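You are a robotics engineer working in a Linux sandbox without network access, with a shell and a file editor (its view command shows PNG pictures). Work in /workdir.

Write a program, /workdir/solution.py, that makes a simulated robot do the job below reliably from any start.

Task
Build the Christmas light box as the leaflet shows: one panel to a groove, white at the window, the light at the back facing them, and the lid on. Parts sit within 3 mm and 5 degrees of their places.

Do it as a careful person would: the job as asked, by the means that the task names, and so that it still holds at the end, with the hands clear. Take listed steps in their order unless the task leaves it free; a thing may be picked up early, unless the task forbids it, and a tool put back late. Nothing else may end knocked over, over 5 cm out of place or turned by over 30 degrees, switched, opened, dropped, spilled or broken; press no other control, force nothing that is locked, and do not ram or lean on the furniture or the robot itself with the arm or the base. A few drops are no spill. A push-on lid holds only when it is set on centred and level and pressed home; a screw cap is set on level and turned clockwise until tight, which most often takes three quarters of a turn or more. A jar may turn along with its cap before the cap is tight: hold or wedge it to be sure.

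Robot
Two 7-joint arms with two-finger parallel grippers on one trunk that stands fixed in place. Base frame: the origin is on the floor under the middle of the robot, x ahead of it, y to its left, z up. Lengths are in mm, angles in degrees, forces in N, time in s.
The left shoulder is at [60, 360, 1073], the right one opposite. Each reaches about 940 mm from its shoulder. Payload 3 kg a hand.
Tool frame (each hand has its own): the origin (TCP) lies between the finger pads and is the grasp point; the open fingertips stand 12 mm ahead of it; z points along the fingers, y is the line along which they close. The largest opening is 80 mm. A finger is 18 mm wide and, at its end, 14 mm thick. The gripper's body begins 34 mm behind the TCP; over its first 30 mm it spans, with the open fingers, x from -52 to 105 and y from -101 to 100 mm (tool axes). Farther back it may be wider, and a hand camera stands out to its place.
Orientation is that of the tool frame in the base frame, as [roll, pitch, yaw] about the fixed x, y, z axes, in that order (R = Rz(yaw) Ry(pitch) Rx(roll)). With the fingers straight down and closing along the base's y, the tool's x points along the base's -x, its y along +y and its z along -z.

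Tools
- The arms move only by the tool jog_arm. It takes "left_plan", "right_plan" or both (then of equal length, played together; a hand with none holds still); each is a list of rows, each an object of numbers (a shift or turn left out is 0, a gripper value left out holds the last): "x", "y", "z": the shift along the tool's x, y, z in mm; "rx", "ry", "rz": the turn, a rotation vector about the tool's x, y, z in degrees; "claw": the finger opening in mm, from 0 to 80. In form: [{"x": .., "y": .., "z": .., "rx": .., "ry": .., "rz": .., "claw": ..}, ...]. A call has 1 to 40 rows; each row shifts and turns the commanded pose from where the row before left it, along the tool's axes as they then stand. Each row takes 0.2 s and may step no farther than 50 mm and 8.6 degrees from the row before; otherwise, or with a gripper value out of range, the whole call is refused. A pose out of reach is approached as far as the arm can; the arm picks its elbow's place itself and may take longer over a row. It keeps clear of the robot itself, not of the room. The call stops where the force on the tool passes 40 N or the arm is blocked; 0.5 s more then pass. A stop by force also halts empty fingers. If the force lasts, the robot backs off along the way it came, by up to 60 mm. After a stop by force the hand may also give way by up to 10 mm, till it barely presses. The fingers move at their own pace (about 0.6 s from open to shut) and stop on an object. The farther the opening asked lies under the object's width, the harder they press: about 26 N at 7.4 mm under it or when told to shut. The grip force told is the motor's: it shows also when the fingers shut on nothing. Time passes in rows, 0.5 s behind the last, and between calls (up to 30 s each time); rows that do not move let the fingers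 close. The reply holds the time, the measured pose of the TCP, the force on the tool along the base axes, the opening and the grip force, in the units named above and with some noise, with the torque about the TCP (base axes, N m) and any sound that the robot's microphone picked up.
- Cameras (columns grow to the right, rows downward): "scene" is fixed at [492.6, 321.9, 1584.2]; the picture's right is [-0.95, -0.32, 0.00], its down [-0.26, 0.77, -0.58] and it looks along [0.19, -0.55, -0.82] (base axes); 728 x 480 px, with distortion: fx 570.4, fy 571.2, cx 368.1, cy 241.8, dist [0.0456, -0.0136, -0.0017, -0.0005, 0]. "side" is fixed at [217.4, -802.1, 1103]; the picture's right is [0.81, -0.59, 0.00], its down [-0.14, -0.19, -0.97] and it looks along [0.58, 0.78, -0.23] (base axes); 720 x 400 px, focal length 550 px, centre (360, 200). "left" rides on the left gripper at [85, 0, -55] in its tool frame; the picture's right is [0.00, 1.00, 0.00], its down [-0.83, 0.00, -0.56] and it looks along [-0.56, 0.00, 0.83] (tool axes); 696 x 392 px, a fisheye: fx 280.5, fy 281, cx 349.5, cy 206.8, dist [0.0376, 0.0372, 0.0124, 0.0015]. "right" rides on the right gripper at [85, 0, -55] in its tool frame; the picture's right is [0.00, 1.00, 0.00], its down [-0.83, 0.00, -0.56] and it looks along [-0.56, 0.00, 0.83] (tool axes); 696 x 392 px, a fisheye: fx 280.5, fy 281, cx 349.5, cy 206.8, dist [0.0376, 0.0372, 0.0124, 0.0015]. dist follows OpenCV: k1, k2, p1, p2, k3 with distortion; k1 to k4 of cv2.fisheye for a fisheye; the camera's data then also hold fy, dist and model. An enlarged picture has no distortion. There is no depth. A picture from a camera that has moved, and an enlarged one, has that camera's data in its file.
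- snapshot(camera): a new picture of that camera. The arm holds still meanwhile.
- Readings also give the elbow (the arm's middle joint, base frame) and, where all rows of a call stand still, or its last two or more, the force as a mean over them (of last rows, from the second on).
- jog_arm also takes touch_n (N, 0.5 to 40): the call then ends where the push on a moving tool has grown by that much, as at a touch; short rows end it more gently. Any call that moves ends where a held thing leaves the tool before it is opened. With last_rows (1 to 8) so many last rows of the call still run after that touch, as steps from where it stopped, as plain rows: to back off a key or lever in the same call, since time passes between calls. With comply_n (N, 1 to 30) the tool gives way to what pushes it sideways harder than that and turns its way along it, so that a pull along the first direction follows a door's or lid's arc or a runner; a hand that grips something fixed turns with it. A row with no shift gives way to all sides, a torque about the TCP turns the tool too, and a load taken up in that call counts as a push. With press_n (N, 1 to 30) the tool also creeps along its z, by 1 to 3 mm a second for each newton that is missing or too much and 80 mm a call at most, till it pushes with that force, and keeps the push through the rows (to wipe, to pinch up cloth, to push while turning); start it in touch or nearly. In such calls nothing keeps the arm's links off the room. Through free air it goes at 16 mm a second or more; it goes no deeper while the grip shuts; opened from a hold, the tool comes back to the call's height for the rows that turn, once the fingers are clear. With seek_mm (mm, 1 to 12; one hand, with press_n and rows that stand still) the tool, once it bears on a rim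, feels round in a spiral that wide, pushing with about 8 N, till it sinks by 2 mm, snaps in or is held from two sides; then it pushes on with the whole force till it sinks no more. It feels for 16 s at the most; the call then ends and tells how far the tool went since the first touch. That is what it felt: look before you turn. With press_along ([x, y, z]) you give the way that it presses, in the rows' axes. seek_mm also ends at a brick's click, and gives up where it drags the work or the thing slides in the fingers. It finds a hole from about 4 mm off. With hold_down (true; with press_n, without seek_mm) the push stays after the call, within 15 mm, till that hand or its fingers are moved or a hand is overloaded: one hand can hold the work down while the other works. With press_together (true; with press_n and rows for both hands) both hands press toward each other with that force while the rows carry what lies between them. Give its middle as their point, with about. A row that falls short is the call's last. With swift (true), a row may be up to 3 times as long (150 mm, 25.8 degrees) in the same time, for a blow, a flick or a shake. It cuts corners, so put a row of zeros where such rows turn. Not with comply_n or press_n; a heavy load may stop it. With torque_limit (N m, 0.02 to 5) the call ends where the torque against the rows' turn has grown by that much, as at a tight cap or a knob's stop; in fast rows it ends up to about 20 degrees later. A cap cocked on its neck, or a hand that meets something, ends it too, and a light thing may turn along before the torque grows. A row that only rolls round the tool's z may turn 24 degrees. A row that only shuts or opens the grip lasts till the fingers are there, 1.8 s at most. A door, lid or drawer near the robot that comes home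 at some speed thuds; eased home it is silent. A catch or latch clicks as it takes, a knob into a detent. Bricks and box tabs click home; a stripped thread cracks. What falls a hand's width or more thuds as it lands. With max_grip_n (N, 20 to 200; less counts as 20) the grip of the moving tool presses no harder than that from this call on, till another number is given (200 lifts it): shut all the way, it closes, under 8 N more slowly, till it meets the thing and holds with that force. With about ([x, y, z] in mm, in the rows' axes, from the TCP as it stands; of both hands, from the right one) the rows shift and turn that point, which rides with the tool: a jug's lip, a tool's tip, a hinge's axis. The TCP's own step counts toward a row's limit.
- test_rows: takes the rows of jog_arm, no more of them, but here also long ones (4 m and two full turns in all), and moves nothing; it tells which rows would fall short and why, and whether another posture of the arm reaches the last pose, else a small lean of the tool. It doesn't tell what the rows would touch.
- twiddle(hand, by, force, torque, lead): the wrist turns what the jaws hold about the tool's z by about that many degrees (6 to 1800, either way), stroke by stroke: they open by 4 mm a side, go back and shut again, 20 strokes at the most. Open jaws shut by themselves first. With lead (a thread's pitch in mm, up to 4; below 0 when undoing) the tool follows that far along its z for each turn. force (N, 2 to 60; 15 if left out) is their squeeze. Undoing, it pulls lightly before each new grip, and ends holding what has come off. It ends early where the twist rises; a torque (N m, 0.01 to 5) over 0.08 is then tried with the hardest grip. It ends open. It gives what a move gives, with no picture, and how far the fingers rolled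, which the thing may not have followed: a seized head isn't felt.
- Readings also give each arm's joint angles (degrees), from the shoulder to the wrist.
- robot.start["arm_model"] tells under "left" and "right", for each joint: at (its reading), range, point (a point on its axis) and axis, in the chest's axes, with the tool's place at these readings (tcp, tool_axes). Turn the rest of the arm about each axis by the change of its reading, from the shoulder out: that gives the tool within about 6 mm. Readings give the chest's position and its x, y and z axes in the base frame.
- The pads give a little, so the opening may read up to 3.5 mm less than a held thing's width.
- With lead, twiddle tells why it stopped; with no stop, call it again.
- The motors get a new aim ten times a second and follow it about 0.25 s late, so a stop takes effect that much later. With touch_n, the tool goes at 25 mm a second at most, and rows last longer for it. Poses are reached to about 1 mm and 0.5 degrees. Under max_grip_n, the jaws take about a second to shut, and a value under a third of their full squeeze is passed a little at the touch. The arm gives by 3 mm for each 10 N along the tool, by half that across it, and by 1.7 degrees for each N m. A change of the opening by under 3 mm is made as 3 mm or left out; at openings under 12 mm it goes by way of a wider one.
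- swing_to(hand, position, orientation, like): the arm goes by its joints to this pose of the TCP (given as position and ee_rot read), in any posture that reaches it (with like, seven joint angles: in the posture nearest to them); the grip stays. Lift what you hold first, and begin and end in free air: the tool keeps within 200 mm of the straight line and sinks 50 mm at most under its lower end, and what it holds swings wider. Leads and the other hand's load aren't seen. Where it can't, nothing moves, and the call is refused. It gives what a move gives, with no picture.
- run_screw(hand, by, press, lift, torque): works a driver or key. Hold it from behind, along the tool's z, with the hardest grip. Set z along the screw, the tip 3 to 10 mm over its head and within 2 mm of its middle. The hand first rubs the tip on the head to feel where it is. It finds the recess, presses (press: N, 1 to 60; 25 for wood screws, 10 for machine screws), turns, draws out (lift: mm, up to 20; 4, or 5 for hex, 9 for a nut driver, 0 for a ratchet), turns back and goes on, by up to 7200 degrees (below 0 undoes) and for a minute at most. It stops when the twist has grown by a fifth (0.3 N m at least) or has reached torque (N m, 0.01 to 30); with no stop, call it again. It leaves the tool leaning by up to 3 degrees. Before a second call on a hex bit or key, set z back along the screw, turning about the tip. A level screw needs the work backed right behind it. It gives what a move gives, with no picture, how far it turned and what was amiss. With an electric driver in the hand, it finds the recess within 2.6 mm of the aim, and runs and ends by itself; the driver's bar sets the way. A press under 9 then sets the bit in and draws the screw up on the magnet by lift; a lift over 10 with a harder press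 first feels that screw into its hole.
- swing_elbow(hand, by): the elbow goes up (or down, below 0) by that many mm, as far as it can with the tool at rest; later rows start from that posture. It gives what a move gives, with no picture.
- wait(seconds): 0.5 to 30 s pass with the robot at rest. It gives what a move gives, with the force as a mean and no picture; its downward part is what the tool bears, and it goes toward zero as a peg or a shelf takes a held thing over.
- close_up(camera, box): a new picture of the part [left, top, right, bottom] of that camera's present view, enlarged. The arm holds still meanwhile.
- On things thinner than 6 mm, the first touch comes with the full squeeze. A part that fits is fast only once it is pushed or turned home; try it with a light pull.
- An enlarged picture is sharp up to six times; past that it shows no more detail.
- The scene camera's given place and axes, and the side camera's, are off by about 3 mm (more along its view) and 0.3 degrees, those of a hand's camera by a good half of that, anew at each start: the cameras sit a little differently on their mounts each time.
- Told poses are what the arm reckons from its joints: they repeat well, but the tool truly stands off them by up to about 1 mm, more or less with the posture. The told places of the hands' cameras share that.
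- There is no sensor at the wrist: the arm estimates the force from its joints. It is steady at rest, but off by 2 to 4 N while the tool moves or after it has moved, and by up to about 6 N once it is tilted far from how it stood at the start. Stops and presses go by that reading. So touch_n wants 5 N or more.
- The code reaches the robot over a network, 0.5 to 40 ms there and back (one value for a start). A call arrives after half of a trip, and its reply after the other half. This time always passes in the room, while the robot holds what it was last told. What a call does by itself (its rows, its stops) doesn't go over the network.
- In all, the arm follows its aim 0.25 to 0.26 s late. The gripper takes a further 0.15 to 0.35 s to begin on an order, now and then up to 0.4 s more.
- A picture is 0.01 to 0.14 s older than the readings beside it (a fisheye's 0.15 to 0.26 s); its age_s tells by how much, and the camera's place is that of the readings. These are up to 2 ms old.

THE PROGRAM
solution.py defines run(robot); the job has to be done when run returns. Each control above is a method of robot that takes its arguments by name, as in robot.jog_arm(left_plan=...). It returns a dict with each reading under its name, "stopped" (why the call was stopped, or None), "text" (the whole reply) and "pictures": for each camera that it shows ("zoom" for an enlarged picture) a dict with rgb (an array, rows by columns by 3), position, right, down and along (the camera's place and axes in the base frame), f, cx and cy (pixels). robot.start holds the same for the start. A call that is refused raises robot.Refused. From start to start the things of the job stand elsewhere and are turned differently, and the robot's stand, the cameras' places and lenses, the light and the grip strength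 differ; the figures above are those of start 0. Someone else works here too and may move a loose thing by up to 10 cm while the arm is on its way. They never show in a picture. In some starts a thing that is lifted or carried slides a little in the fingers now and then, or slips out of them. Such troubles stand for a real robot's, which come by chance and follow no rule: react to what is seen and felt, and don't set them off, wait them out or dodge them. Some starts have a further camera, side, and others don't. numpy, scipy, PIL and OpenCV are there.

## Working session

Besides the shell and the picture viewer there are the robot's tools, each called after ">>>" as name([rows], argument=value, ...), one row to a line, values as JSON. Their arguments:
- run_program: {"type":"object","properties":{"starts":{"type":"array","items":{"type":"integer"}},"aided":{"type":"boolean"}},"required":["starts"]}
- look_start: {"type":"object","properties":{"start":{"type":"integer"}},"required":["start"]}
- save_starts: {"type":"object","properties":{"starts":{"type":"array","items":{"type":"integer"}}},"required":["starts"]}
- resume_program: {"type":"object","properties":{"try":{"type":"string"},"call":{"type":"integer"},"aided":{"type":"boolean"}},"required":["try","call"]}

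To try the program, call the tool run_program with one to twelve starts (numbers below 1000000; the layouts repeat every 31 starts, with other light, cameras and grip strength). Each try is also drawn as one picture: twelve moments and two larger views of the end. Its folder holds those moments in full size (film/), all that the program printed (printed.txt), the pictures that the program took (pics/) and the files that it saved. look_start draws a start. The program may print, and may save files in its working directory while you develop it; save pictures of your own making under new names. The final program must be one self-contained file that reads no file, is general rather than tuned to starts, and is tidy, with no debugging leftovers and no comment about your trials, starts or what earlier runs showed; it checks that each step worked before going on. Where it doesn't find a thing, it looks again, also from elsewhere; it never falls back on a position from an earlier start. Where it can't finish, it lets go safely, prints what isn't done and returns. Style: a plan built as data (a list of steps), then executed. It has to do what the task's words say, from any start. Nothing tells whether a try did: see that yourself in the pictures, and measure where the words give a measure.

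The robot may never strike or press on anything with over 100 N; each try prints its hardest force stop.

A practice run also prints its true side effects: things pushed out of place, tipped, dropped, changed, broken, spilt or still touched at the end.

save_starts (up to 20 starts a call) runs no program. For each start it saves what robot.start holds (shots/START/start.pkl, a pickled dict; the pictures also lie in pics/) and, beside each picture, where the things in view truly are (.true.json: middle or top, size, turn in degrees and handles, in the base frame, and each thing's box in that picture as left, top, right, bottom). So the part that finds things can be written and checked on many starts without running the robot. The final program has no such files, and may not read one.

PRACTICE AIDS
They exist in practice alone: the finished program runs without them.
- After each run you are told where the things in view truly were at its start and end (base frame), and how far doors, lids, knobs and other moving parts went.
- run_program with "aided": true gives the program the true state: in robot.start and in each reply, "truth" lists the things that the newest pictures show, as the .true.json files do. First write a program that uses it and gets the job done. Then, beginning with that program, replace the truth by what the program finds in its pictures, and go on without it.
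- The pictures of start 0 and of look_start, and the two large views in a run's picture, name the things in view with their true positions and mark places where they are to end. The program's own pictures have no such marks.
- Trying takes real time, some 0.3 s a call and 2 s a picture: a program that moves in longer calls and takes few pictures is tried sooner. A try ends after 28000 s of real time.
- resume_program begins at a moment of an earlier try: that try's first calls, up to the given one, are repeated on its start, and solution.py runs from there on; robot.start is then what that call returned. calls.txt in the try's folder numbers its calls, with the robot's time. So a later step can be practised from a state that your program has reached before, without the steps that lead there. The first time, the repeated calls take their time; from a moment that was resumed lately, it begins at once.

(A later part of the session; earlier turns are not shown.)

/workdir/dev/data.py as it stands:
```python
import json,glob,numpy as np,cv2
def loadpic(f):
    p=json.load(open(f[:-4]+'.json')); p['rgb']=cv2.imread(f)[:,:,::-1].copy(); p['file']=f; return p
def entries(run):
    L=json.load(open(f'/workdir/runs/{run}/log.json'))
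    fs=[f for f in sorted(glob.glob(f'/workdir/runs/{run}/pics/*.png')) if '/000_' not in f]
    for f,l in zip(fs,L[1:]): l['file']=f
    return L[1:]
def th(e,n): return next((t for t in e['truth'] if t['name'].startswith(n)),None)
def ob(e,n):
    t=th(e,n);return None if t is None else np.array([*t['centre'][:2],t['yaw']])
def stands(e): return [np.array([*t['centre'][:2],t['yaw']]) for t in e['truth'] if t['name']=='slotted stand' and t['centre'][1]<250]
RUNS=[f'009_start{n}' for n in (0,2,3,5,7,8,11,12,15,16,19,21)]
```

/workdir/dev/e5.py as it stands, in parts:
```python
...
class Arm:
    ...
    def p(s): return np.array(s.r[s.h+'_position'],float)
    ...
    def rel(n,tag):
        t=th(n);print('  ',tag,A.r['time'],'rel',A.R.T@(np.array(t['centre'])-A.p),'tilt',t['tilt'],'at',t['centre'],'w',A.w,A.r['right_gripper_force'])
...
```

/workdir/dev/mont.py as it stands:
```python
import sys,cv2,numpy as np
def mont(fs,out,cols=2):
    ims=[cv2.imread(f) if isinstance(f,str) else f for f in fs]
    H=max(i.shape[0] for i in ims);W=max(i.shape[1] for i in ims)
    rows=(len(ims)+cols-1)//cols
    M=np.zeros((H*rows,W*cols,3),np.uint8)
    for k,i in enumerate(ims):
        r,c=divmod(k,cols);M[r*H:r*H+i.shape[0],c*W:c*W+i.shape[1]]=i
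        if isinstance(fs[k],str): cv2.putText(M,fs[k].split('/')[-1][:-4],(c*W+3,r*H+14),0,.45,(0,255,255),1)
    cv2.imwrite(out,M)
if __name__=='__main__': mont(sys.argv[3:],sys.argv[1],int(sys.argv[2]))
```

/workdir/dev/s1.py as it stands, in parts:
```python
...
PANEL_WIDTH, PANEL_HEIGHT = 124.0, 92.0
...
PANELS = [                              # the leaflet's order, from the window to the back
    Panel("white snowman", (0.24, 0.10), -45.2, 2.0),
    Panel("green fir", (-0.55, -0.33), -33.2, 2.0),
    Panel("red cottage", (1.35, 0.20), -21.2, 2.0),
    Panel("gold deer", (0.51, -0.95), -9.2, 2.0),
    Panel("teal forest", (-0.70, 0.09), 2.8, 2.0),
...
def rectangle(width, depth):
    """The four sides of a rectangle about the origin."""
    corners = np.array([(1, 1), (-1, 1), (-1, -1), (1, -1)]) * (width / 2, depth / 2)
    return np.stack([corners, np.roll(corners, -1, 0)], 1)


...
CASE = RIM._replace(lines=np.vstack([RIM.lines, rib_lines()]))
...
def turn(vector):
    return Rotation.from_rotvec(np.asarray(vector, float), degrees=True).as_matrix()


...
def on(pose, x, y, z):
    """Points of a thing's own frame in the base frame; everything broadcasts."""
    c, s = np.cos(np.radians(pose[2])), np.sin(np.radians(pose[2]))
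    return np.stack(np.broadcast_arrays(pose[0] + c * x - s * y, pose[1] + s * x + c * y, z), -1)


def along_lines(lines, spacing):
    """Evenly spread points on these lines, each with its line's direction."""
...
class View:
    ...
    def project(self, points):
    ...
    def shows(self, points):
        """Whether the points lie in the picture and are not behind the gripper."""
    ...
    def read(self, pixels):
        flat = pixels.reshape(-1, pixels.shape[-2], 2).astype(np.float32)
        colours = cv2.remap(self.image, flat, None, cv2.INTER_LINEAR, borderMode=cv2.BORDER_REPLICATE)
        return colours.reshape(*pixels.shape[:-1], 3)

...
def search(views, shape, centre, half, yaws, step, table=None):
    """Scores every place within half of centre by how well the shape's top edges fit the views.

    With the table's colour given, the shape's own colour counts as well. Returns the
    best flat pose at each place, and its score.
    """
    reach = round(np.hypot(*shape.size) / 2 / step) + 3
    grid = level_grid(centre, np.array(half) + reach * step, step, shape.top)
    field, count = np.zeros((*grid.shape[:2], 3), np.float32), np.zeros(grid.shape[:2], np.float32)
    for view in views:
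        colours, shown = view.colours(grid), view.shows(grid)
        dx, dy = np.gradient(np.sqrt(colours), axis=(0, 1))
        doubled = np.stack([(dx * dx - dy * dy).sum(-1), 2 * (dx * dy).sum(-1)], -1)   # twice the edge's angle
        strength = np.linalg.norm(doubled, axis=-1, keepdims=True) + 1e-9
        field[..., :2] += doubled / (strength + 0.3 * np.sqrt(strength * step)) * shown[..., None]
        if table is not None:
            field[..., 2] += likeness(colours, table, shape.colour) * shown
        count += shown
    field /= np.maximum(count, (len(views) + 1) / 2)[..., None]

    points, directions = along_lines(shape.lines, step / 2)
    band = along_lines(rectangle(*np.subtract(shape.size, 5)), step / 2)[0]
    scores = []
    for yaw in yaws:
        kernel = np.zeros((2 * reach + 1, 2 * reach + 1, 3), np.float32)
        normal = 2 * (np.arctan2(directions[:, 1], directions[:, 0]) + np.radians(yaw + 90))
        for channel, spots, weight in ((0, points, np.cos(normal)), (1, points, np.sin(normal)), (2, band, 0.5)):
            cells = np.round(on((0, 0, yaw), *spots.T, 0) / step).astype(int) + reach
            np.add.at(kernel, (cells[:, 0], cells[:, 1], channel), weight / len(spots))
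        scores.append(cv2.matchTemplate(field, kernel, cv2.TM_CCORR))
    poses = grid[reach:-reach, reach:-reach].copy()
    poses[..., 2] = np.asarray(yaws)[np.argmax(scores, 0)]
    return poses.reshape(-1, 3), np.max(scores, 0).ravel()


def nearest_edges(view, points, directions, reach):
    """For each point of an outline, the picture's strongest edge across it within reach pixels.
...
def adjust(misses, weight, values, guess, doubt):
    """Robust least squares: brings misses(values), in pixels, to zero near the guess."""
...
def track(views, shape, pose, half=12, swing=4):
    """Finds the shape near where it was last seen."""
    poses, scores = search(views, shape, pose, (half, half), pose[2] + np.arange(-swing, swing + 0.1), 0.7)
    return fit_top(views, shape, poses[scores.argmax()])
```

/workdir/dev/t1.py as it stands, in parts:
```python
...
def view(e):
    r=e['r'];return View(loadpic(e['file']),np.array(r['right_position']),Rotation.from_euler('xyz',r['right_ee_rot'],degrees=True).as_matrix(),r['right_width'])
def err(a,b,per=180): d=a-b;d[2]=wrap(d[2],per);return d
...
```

```bash
cd /workdir; python3 - <<'E'
s=open('dev/s1.py').read()
s=s.replace('''    reach = round(np.hypot(*shape.size) / 2 / step) + 3
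''','''    reach = round((np.hypot(*shape.size) / 2 + 14) / step)
''')
s=s.replace('''    band = along_lines(rectangle(*np.subtract(shape.size, 5)), step / 2)[0]
''','''    within, beyond = (along_lines(rectangle(*np.add(shape.size, more)), step / 2)[0] for more in (-6, 16))
''')
s=s.replace('''((0, points, np.cos(normal)), (1, points, np.sin(normal)), (2, band, 0.5)):''','''((0, points, np.cos(normal)), (1, points, np.sin(normal)),
                                       (2, within, 0.7), (2, beyond, -0.7)):''')
s+='''

def box_outline(view, centre, axes, size):
    """The edges that bound a box in this view, as lines in the box's own frame."""
    corners = np.array([(x, y, z) for x in (-.5, .5) for y in (-.5, .5) for z in (-.5, .5)]) * size
    pixels = view.project(centre + corners @ axes.T).astype(np.float32)
    hull = corners[cv2.convexHull(pixels, returnPoints=False).ravel()]
    return np.stack([hull, np.roll(hull, -1, 0)], 1)


def fit_held_panel(view, panel, centre, axes, foot_seen=True):
    """Fits the outline of the held panel, which the hand's camera sees edge-on as a strip.

    The strip's sides give the place across it and, by their taper, a rough place along it;
    its two ends then settle the rest. Returns centre, axes and the share of the sides that fits.
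    """
    size = np.array([PANEL_WIDTH, panel.thickness, PANEL_HEIGHT])
    top = centre - axes[:, 2] * size[2] / 2
    doubt = np.array([3, 2, 4, 1, 3, 1, 0.15])       # shift, turn about the top's middle, swelling in pixels

    def pose(v):
        turned = axes @ turn(v[3:6])
        return top + axes @ v[:3] + turned[:, 2] * size[2] / 2, turned

    def place(v, spots):
        middle, turned = pose(v)
        return middle + spots @ turned.T

    def sides(v):
        lines = box_outline(view, *pose(v), size)
        spots, directions = along_lines(lines[np.abs(lines[:, 0] - lines[:, 1])[:, 1] < 1], 1.0)
        pixels = view.project(place(v, spots))
        keep = np.linalg.norm(np.diff(np.floor(pixels / 3), axis=0, prepend=0), axis=1) > 0
        keep &= (spots[:, 0] > 8 - size[0] / 2) & (spots[:, 2] < size[2] / 2 - (8 if foot_seen else 30))
        return spots[keep], directions[keep]

    def contrast(v):
        spots = sides(v)[0]
        pixels = view.project(place(v, spots))
        step = view.read(pixels + (1, 0)) - view.read(pixels - (1, 0))
        return np.minimum(np.linalg.norm(step, axis=1), 25).mean()

    trials = [np.array([0, y, z, lean, 0, 0, 0]) for y in np.arange(-3.2, 3.3, 0.2)
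              for z in (-3, 0, 3, 7) for lean in (-0.5, 0, 0.5)]
    values = max(trials, key=contrast)
    ends = np.array([(size[0] / 2, 0, size[2] / 2), (-size[0] / 2, 0, -size[2] / 2)])[0 if foot_seen else 1:]
    for reach, end_reach in ((4, 0), (3, 0), (2, 28), (1.5, 20), (1.5, 8)):
        spots, directions = sides(values)
        found = [nearest_edges(view, place(values, spots), directions @ pose(values)[1].T, reach)]
        swell = np.sign(found[0][1][:, 0] * spots[:, 1])
        if end_reach:
            pixels, normals, weight = nearest_edges(view, place(values, ends), pose(values)[1][None, :, 1], end_reach)
            found.append((pixels, normals, 4 * weight))
            spots, swell = np.vstack([spots, ends]), np.append(swell, [0] * len(ends))
        pixels, normals, weight = (np.concatenate(part) for part in zip(*found))
        ease = np.where(swell == 0, 0.25, 1)

        def misses(v):
            return (((view.project(place(v, spots)) - pixels) * normals).sum(1) + v[6] * swell) * ease

        values = adjust(misses, weight, values, np.zeros(7), doubt)
    return *pose(values), np.mean(weight * (np.abs(misses(values)) < 0.8)), values, misses(values)[-2:] * 4
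'''
open('dev/s1.py','w').write(s)
E
cat > dev/t2.py <<'E'
from t1 import *
from mont import mont
ims=[]
for r in RUNS+['007_start1']:
    for e in entries(r):
        if e['tag'].split()[0]=='hover':
            v=view(e);name=e['tag'][6:];pn=next(p for p in PANELS if p.name[:3]==name[:3]);t0=time.time()
            off,dep=(25,2) if r[:3]=='007' else (0,9)
            Q=v.axes@turn([0,10,0]);c=v.position+Q@[-off,0,46-dep]
            c2,Q2,sh,val,m=fit_held_panel(v,pn,c,Q)
            co=ob(e,'light box case');p,z,f=track([v],CASE,co+[3,-3,1.5])
            t=th(e,name);rel=Q.T@((c2-[p[0],p[1],z])-(np.array(t['centre'])-[co[0],co[1],838]))
            print(r[9:].ljust(2),name[:5].ljust(5),'v',val,'sh %.2f'%sh,'ends',m.round(1),'| case',err(p,co).round(1),'%.1f %.2f'%(z-838,f),'| rel',rel.round(1),'tilt %.1f'%np.degrees(np.arccos(-Q2[2,2])),t['tilt'],'%.1fs'%(time.time()-t0))
E
python3 dev/t1.py; python3 dev/t2.py
```

```text
0 | 3.1s | 0.92 [-0.7 -1.9  0.1] z763.9 f0.85 0.89 [-1.4 -2.7  0. ] z762.1 f0.82 next 0.35 | 1.28 [-1.5 -2.6 -0.2] z755.9 f0.83 next 0.68 | 0.87 [-2.6 -2.1 -0.2] z840.1 f0.78 next 0.41
2 | 3.0s | 0.80 [0.3 0.2 0.3] z756.6 f0.72 0.71 [ 0.1 -0.4 -0.3] z758.6 f0.57 next 0.40 | 1.18 [ 0.2 -0.9  0.4] z750.9 f0.82 next 0.54 | 0.77 [ 0.6  0.1 -0.4] z834.1 f0.72 next 0.42
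3 | 3.1s | 0.83 [-0.7 -1.  -0.4] z761.3 f0.65 0.82 [-2.1 -1.7 -0.1] z760.9 f0.66 next 0.44 | 1.30 [-0.7 -1.2 -0.1] z753.3 f0.82 next 0.65 | 0.77 [-1.3 -1.6 -0. ] z839.1 f0.80 next 0.41
5 | 3.3s | 0.90 [-2.  -0.5 -0. ] z763.8 f0.84 0.69 [-2.9 -1.9 -0.3] z764.6 f0.76 next 0.40 | 1.31 [-3.1 -1.4  0.1] z757.5 f0.90 next 0.65 | 0.72 [-3.2 -0.4 -0.2] z841.7 f0.86 next 0.42
7 | 3.2s | 0.88 [-1.1 -0.9 -0.1] z761.0 f0.81 0.80 [-2.3 -1.5 -0.6] z759.7 f0.74 next 0.43 | 1.30 [-1.6 -0.8 -0.6] z752.9 f0.98 next 0.72 | 0.90 [-1.3 -0.7  0.3] z838.4 f0.87 next 0.45
8 | 3.2s | 0.79 [-1.1  2.2 -0.3] z762.4 f0.52 0.68 [ 2.   1.7 -0.7] z763.2 f0.52 next 0.44 | 1.21 [1.5 2.8 0.6] z754.4 f0.55 next 0.60 | 0.71 [ 0.9  2.9 -0.1] z841.1 f0.62 next 0.41
11 | 3.3s | 0.80 [-3.2 -1.6 -0.6] z764.9 f0.67 0.74 [-4.8 -0.7 -0.5] z763.2 f0.66 next 0.46 | 1.29 [-3.1 -1.6  0.1] z755.0 f0.79 next 0.64 | 0.76 [-4.  -0.9 -0.1] z841.1 f0.65 next 0.43
12 | 3.2s | 0.81 [-1.3 -2.2  0.4] z763.4 f0.76 0.74 [-1.3 -2.3 -0.3] z762.4 f0.77 next 0.44 | 1.33 [-1.4 -1.5  0.1] z756.1 f0.98 next 0.61 | 0.84 [-1.5 -1.9 -0.4] z840.1 f0.94 next 0.42
15 | 3.3s | 0.92 [-3.1  0.3 -0.1] z759.8 f0.82 0.88 [-3.3 -0.8 -0.3] z758.3 f0.83 next 0.44 | 1.29 [-3.2 -0.1  0.3] z752.4 f0.98 next 0.59 | 0.92 [-2.6 -0.9 -0.1] z836.9 f0.95 next 0.41
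16 | 3.3s | 0.85 [-1.2 -1.6 -0.6] z758.2 f0.74 0.81 [-2.7 -1.6 -0.4] z757.2 f0.76 next 0.42 | 1.23 [-1.3 -1.1 -0.5] z750.3 f0.94 next 0.61 | 0.77 [-0.7 -2.2 -0.2] z835.6 f0.82 next 0.40
19 | 3.2s | 0.83 [-0.3 -3.6 -0.3] z757.0 f0.82 0.74 [-0.4 -3.5 -0.3] z758.4 f0.71 next 0.42 | 1.11 [-0.6 -3.9  0.1] z749.9 f0.83 next 0.51 | 0.81 [-0.2 -3.6  0. ] z835.1 f0.75 next 0.38
21 | 3.2s | 0.87 [ 1.1 -0.9 -0. ] z762.2 f0.80 0.84 [-0.5 -1.4  0.2] z761.9 f0.77 next 0.44 | 1.35 [-0.5 -1.3  0.6] z754.8 f0.90 next 0.64 | 0.86 [ 0.2 -1.   0.2] z839.8 f0.91 next 0.49
0  white v [ 3.61 -1.45 -1.12 -0.12 -1.35 -0.22  0.  ] sh 0.85 ends [-0.2  0.3] | case [-0.9 -3.2 -0.2] 1.5 0.93 | rel [-0.4 -0.4  0.5] tilt 5.5 4 0.2s
0  gold  v [ 2.89 -1.11 -1.6   0.13  0.04 -0.04  0.13] sh 1.00 ends [ 3.4 -1. ] | case [-1.3 -2.8  0.3] 2.2 0.89 | rel [ 0.3 -0.4 -0.3] tilt 4.1 4 0.2s
0  green v [ 3.15 -1.07 -1.91  0.07 -0.05 -0.05  0.1 ] sh 0.96 ends [ 2.6 -0.4] | case [-1.1 -3.6  0.3] 1.5 0.92 | rel [-0.9  0.6  0. ] tilt 4.3 4 0.2s
2  gold  v [ 0.55  2.01 -0.66  0.01 -0.89  0.08  0.  ] sh 0.98 ends [-0.   0.1] | case [-0.1  1.1 -0.4] -1.5 0.88 | rel [ 0.2 -0.1 -2.6] tilt 4.8 4 0.2s
2  green v [-0.98  2.05  1.79  0.18 -0.62 -0.04  0.  ] sh 0.98 ends [ 0.2 -0.2] | case [-0.2  0.4  0.2] -3.0 0.88 | rel [-1.5  0.6 -0.9] tilt 4.4 4 0.2s
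2  teal  v [ 3.42  2.23 -1.34  0.22  1.43 -0.22  0.  ] sh 0.94 ends [-0.3  0.2] | case [-0.8  2.   0.3] -1.5 0.86 | rel [ 4.8 -0.9 -2.3] tilt 2.5 4 0.2s
3  green v [ 1.51 -0.86 -0.78 -0.01 -0.26 -0.16  0.08] sh 0.90 ends [ 1.  -0.8] | case [ 1.1 -1.6  0.1] 1.1 0.91 | rel [-1.1  0.1  0.6] tilt 4.2 4 0.2s
3  teal  v [ 1.4  -0.83 -1.1  -0.01 -0.06 -0.14  0.13] sh 0.92 ends [ 0.2 -2.5] | case [ 0.9 -1.4  0.3] 1.1 0.85 | rel [-1.3  0.3 -0.1] tilt 4.3 4 0.2s
3  light v [-0.29 -1.13  0.13  0.03 -0.21 -0.01 -0.16] sh 0.96 ends [-7.6  4.1] | case [ 1.  -2.4  0.3] 1.4 0.60 | rel [-3.4 -0.2  1.8] tilt 4.2 4 0.2s
7  green v [ 0.7  -0.75 -1.06 -0.19 -0.27  0.14  0.07] sh 0.90 ends [ 1.6 -0.8] | case [ 0.4 -1.1  0.3] 1.2 0.83 | rel [-0.8  0.2  0. ] tilt 4.3 4 0.2s
7  teal  v [-0.28 -1.04 -1.96 -0.22 -0.11  0.17  0.07] sh 0.99 ends [ 3.  -1.1] | case [ 0.2 -0.6 -0.3] 1.5 0.83 | rel [-0.3 -0.6 -0.2] tilt 4.0 4 0.2s
7  light v [-1.32 -0.63 -0.13 -0.29 -0.94 -0.03  0.08] sh 0.90 ends [ 3.2 -2.4] | case [ 0.4 -1.6 -0.1] 1.9 0.62 | rel [-3.1 -0.2  1.8] tilt 4.8 4 0.2s
8  green v [ 0.05  1.48 -2.84 -0.09 -0.39  0.2   0.  ] sh 0.90 ends [-0.   0.1] | case [0.6 0.7 0. ] 0.9 0.49 | rel [-1.1  2.1 -2. ] tilt 4.3 4 0.2s
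8  teal  v [ 3.68  1.47 -5.81  0.05  1.48  0.01  0.  ] sh 0.94 ends [-0.4  0.4] | case [ 1.3  1.5 -0.5] -1.1 0.53 | rel [ 6.6  2.6 -6.5] tilt 2.2 4 0.2s
8  red c v [ 0.84  1.73 -2.25 -0.12 -0.29  0.16  0.  ] sh 0.97 ends [-0.1  0.1] | case [ 0.8 -0.1 -0.1] -0.9 0.55 | rel [-2.   2.  -3.5] tilt 4.2 4 0.2s
11 light v [ 1.51 -1.56 -0.8  -0.01 -0.03  0.19 -0.17] sh 0.90 ends [-7.7  4.3] | case [ 0.4  2.6 -0.2] 0.9 0.39 | rel [-1.4 -2.1 -0.4] tilt 4.1 4 0.2s
12 green v [ 1.98 -0.71 -1.68 -0.   -0.09 -0.    0.09] sh 0.89 ends [ 3.9 -0.6] | case [-0.  -3.4 -0.9] 1.6 0.91 | rel [-1.  -0.  -0.3] tilt 4.3 4 0.2s
12 teal  v [ 2.3  -1.01 -2.64  0.02  0.06 -0.03  0.12] sh 0.96 ends [ 3.1 -0.7] | case [-0.  -2.7  0.3] 2.2 0.89 | rel [-0.2 -0.  -0.3] tilt 4.1 4 0.2s
12 light v [ 1.02 -0.94 -0.05  0.15 -0.1   0.06 -0.12] sh 0.96 ends [-5.7  4.2] | case [ 0.  -3.3 -0.1] 1.8 0.67 | rel [-3.1 -0.3  1.8] tilt 4.1 4 0.2s
15 green v [ 2.68  0.82 -1.13 -0.27 -0.91 -0.02 -0.02] sh 0.94 ends [0.6 1.1] | case [ 0.6 -2.7  0. ] -0.8 0.74 | rel [-1.4 -0.1 -2.1] tilt 4.8 4 0.2s
15 red c v [ 2.3   0.5  -0.7  -0.36 -0.63 -0.05  0.07] sh 1.00 ends [ 2.7 -0.4] | case [ 0.5 -2.9 -0.4] -0.5 0.81 | rel [-0.9 -0.7 -1.2] tilt 4.4 4 0.2s
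15 white v [ 1.83  0.42 -1.01 -0.32 -0.79 -0.09  0.07] sh 1.02 ends [2.4 0.2] | case [ 0.4 -1.4  0.1] -0.7 0.84 | rel [ 0.6  0.1 -1.9] tilt 4.8 4 0.2s
16 teal  v [ 0.54 -0.96  0.08 -0.19 -1.19 -0.04  0.  ] sh 1.00 ends [0. 0.] | case [ 0.4 -0.2 -0.2] -1.5 0.80 | rel [-0.1 -0.1 -1. ] tilt 5.3 4 0.2s
16 red c v [ 0.06 -0.83  1.68 -0.17 -0.45  0.03  0.  ] sh 0.99 ends [ 0.1 -0.1] | case [ 0.9 -0.2 -0.2] -0.3 0.83 | rel [-0.8  0.   1.3] tilt 4.3 4 0.2s
16 white v [-0.79 -1.16  1.27 -0.13 -0.48  0.08  0.  ] sh 1.03 ends [ 0.1 -0.1] | case [ 0.2 -0.6  0.2] -1.5 0.85 | rel [-1.1 -0.9 -0.5] tilt 4.3 4 0.2s
21 light v [-2.5  -0.08 -0.17 -0.06 -0.05 -0.12 -0.12] sh 0.98 ends [-6.4  2.8] | case [ 0.5 -0.6 -0.4] 1.2 0.66 | rel [-1.2  0.1  0.6] tilt 4.4 4 0.2s
21 red c v [-0.23 -0.25 -2.21 -0.02 -0.44 -0.08  0.1 ] sh 1.01 ends [ 3.2 -0.5] | case [ 0.2 -0.7  0.3] 1.6 0.91 | rel [ 0.2  0.9 -0.1] tilt 4.2 4 0.2s
21 purpl v [ 1.47  0.05 -2.93 -0.04 -0.87 -0.11  0.  ] sh 1.01 ends [2.5 1.2] | case [-0.8 -0.6  0. ] 1.1 0.87 | rel [ 0.1  0.1 -2.3] tilt 4.8 4 0.2s
1  white v [ 0.71 -0.49  2.29  0.1  -0.22 -0.04  0.17] sh 0.88 ends [ 1.7 -0.3] | case [ 0.5 -0.9  0.2] -1.6 0.95 | rel [-1.  -0.6 -0.1] tilt 3.9 4 0.2s
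1  green v [-1.17 -0.39  1.73  0.12 -0.3  -0.05  0.12] sh 0.84 ends [ 1.6 -0.4] | case [ 1.2 -2.   0.3] -2.5 0.92 | rel [-2.1  0.4  0.1] tilt 3.7 3 0.2s
1  red c v [-0.16 -0.51  2.67  0.08 -0.24 -0.03  0.12] sh 0.85 ends [ 1.2 -0.4] | case [ 1.3 -1.   0. ] -1.7 0.92 | rel [-1.8  0.8  0.8] tilt 3.8 3 0.2s
1  gold  v [ 2.02 -0.69  0.4   0.09  0.49 -0.09  0.01] sh 0.88 ends [-0.4  0.1] | case [ 0.4 -0.8 -0.4] -1.8 0.93 | rel [ 1.5  0.  -0.5] tilt 3.1 3 0.2s
1  teal  v [-0.3  -0.85  2.    0.08 -0.25 -0.08  0.17] sh 0.87 ends [ 1.1 -0.8] | case [13.3 -5.4  1. ] 1.1 0.41 | rel [-5.  13.   3.6] tilt 3.9 4 0.2s
1  purpl v [ 4.63 -0.62  4.16  0.08  2.93  0.04 -0.14] sh 0.82 ends [-1.8  0.9] | case [ 1.1 -1.3  0. ] -1.7 0.87 | rel [ 4.   0.1 -1.3] tilt 0.4 1 0.2s
1  blue  v [ 2.43 -0.85  2.19  0.11 -0.01  0.04 -0.02] sh 0.84 ends [-3.8  0.3] | case [ 1.3 -0.5 -0.2] -1.7 0.84 | rel [1.4 0.4 0. ] tilt 3.1 3 0.2s
1  light v [-1.27 -0.79  7.04 -0.34  3.51 -0.05 -0.07] sh 0.88 ends [0.7 4. ] | case [ 0.9 -1.4 -0.4] -2.1 0.67 | rel [-2.1  0.5  1.3] tilt 0.4 0 0.2s
```

```bash
cd /workdir; cat > dev/ov.py <<'E'
from t1 import *
from mont import mont
def draw(v,file,items,s=2,crop=None):
    im=cv2.resize(cv2.imread(file),None,fx=s,fy=s,interpolation=cv2.INTER_CUBIC);im=np.clip(im*1.3,0,255).astype(np.uint8)
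    for pts,col in items:
        for (x,y),ok in zip((v.project(pts)+.5)*s-.5,v.shows(pts)):
            if abs(x)<5000 and abs(y)<5000: cv2.circle(im,(int(x*16),int(y*16)),14,col if ok else (255,0,255),-1,cv2.LINE_AA,4)
    return im if crop is None else im[crop[1]*s:crop[3]*s,crop[0]*s:crop[2]*s]
def top(shape,p,z,sp=2.5): return on(p,*along_lines(shape.lines,sp)[0].T,z)
E
python3 - <<'E'
import sys;sys.path.insert(0,'dev')
from ov import *
ims=[]
for r,nm in (('009_start8','teal'),('009_start11','light'),('009_start12','light')):
    e=next(e for e in entries(r) if e['tag'].startswith('hover '+nm));v=view(e);pn=next(p for p in PANELS if p.name[:3]==nm[:3])
    Q=v.axes@turn([0,10,0]);c=v.position+Q@[0,0,37];c2,Q2,sh,val,m=fit_held_panel(v,pn,c,Q)
    p,z,f=track([v],CASE,ob(e,'light box case'))
    L=along_lines(box_outline(v,c2,Q2,np.array([124,pn.thickness,92])),2)[0]
    ims.append(draw(v,e['file'],[(top(CASE,p,z),(0,255,255)),(c2+L@Q2.T,(0,0,255))],2,(200,0,560,696)))
mont(ims,'w/a.png',3)
E
```

```text
(no output)
```

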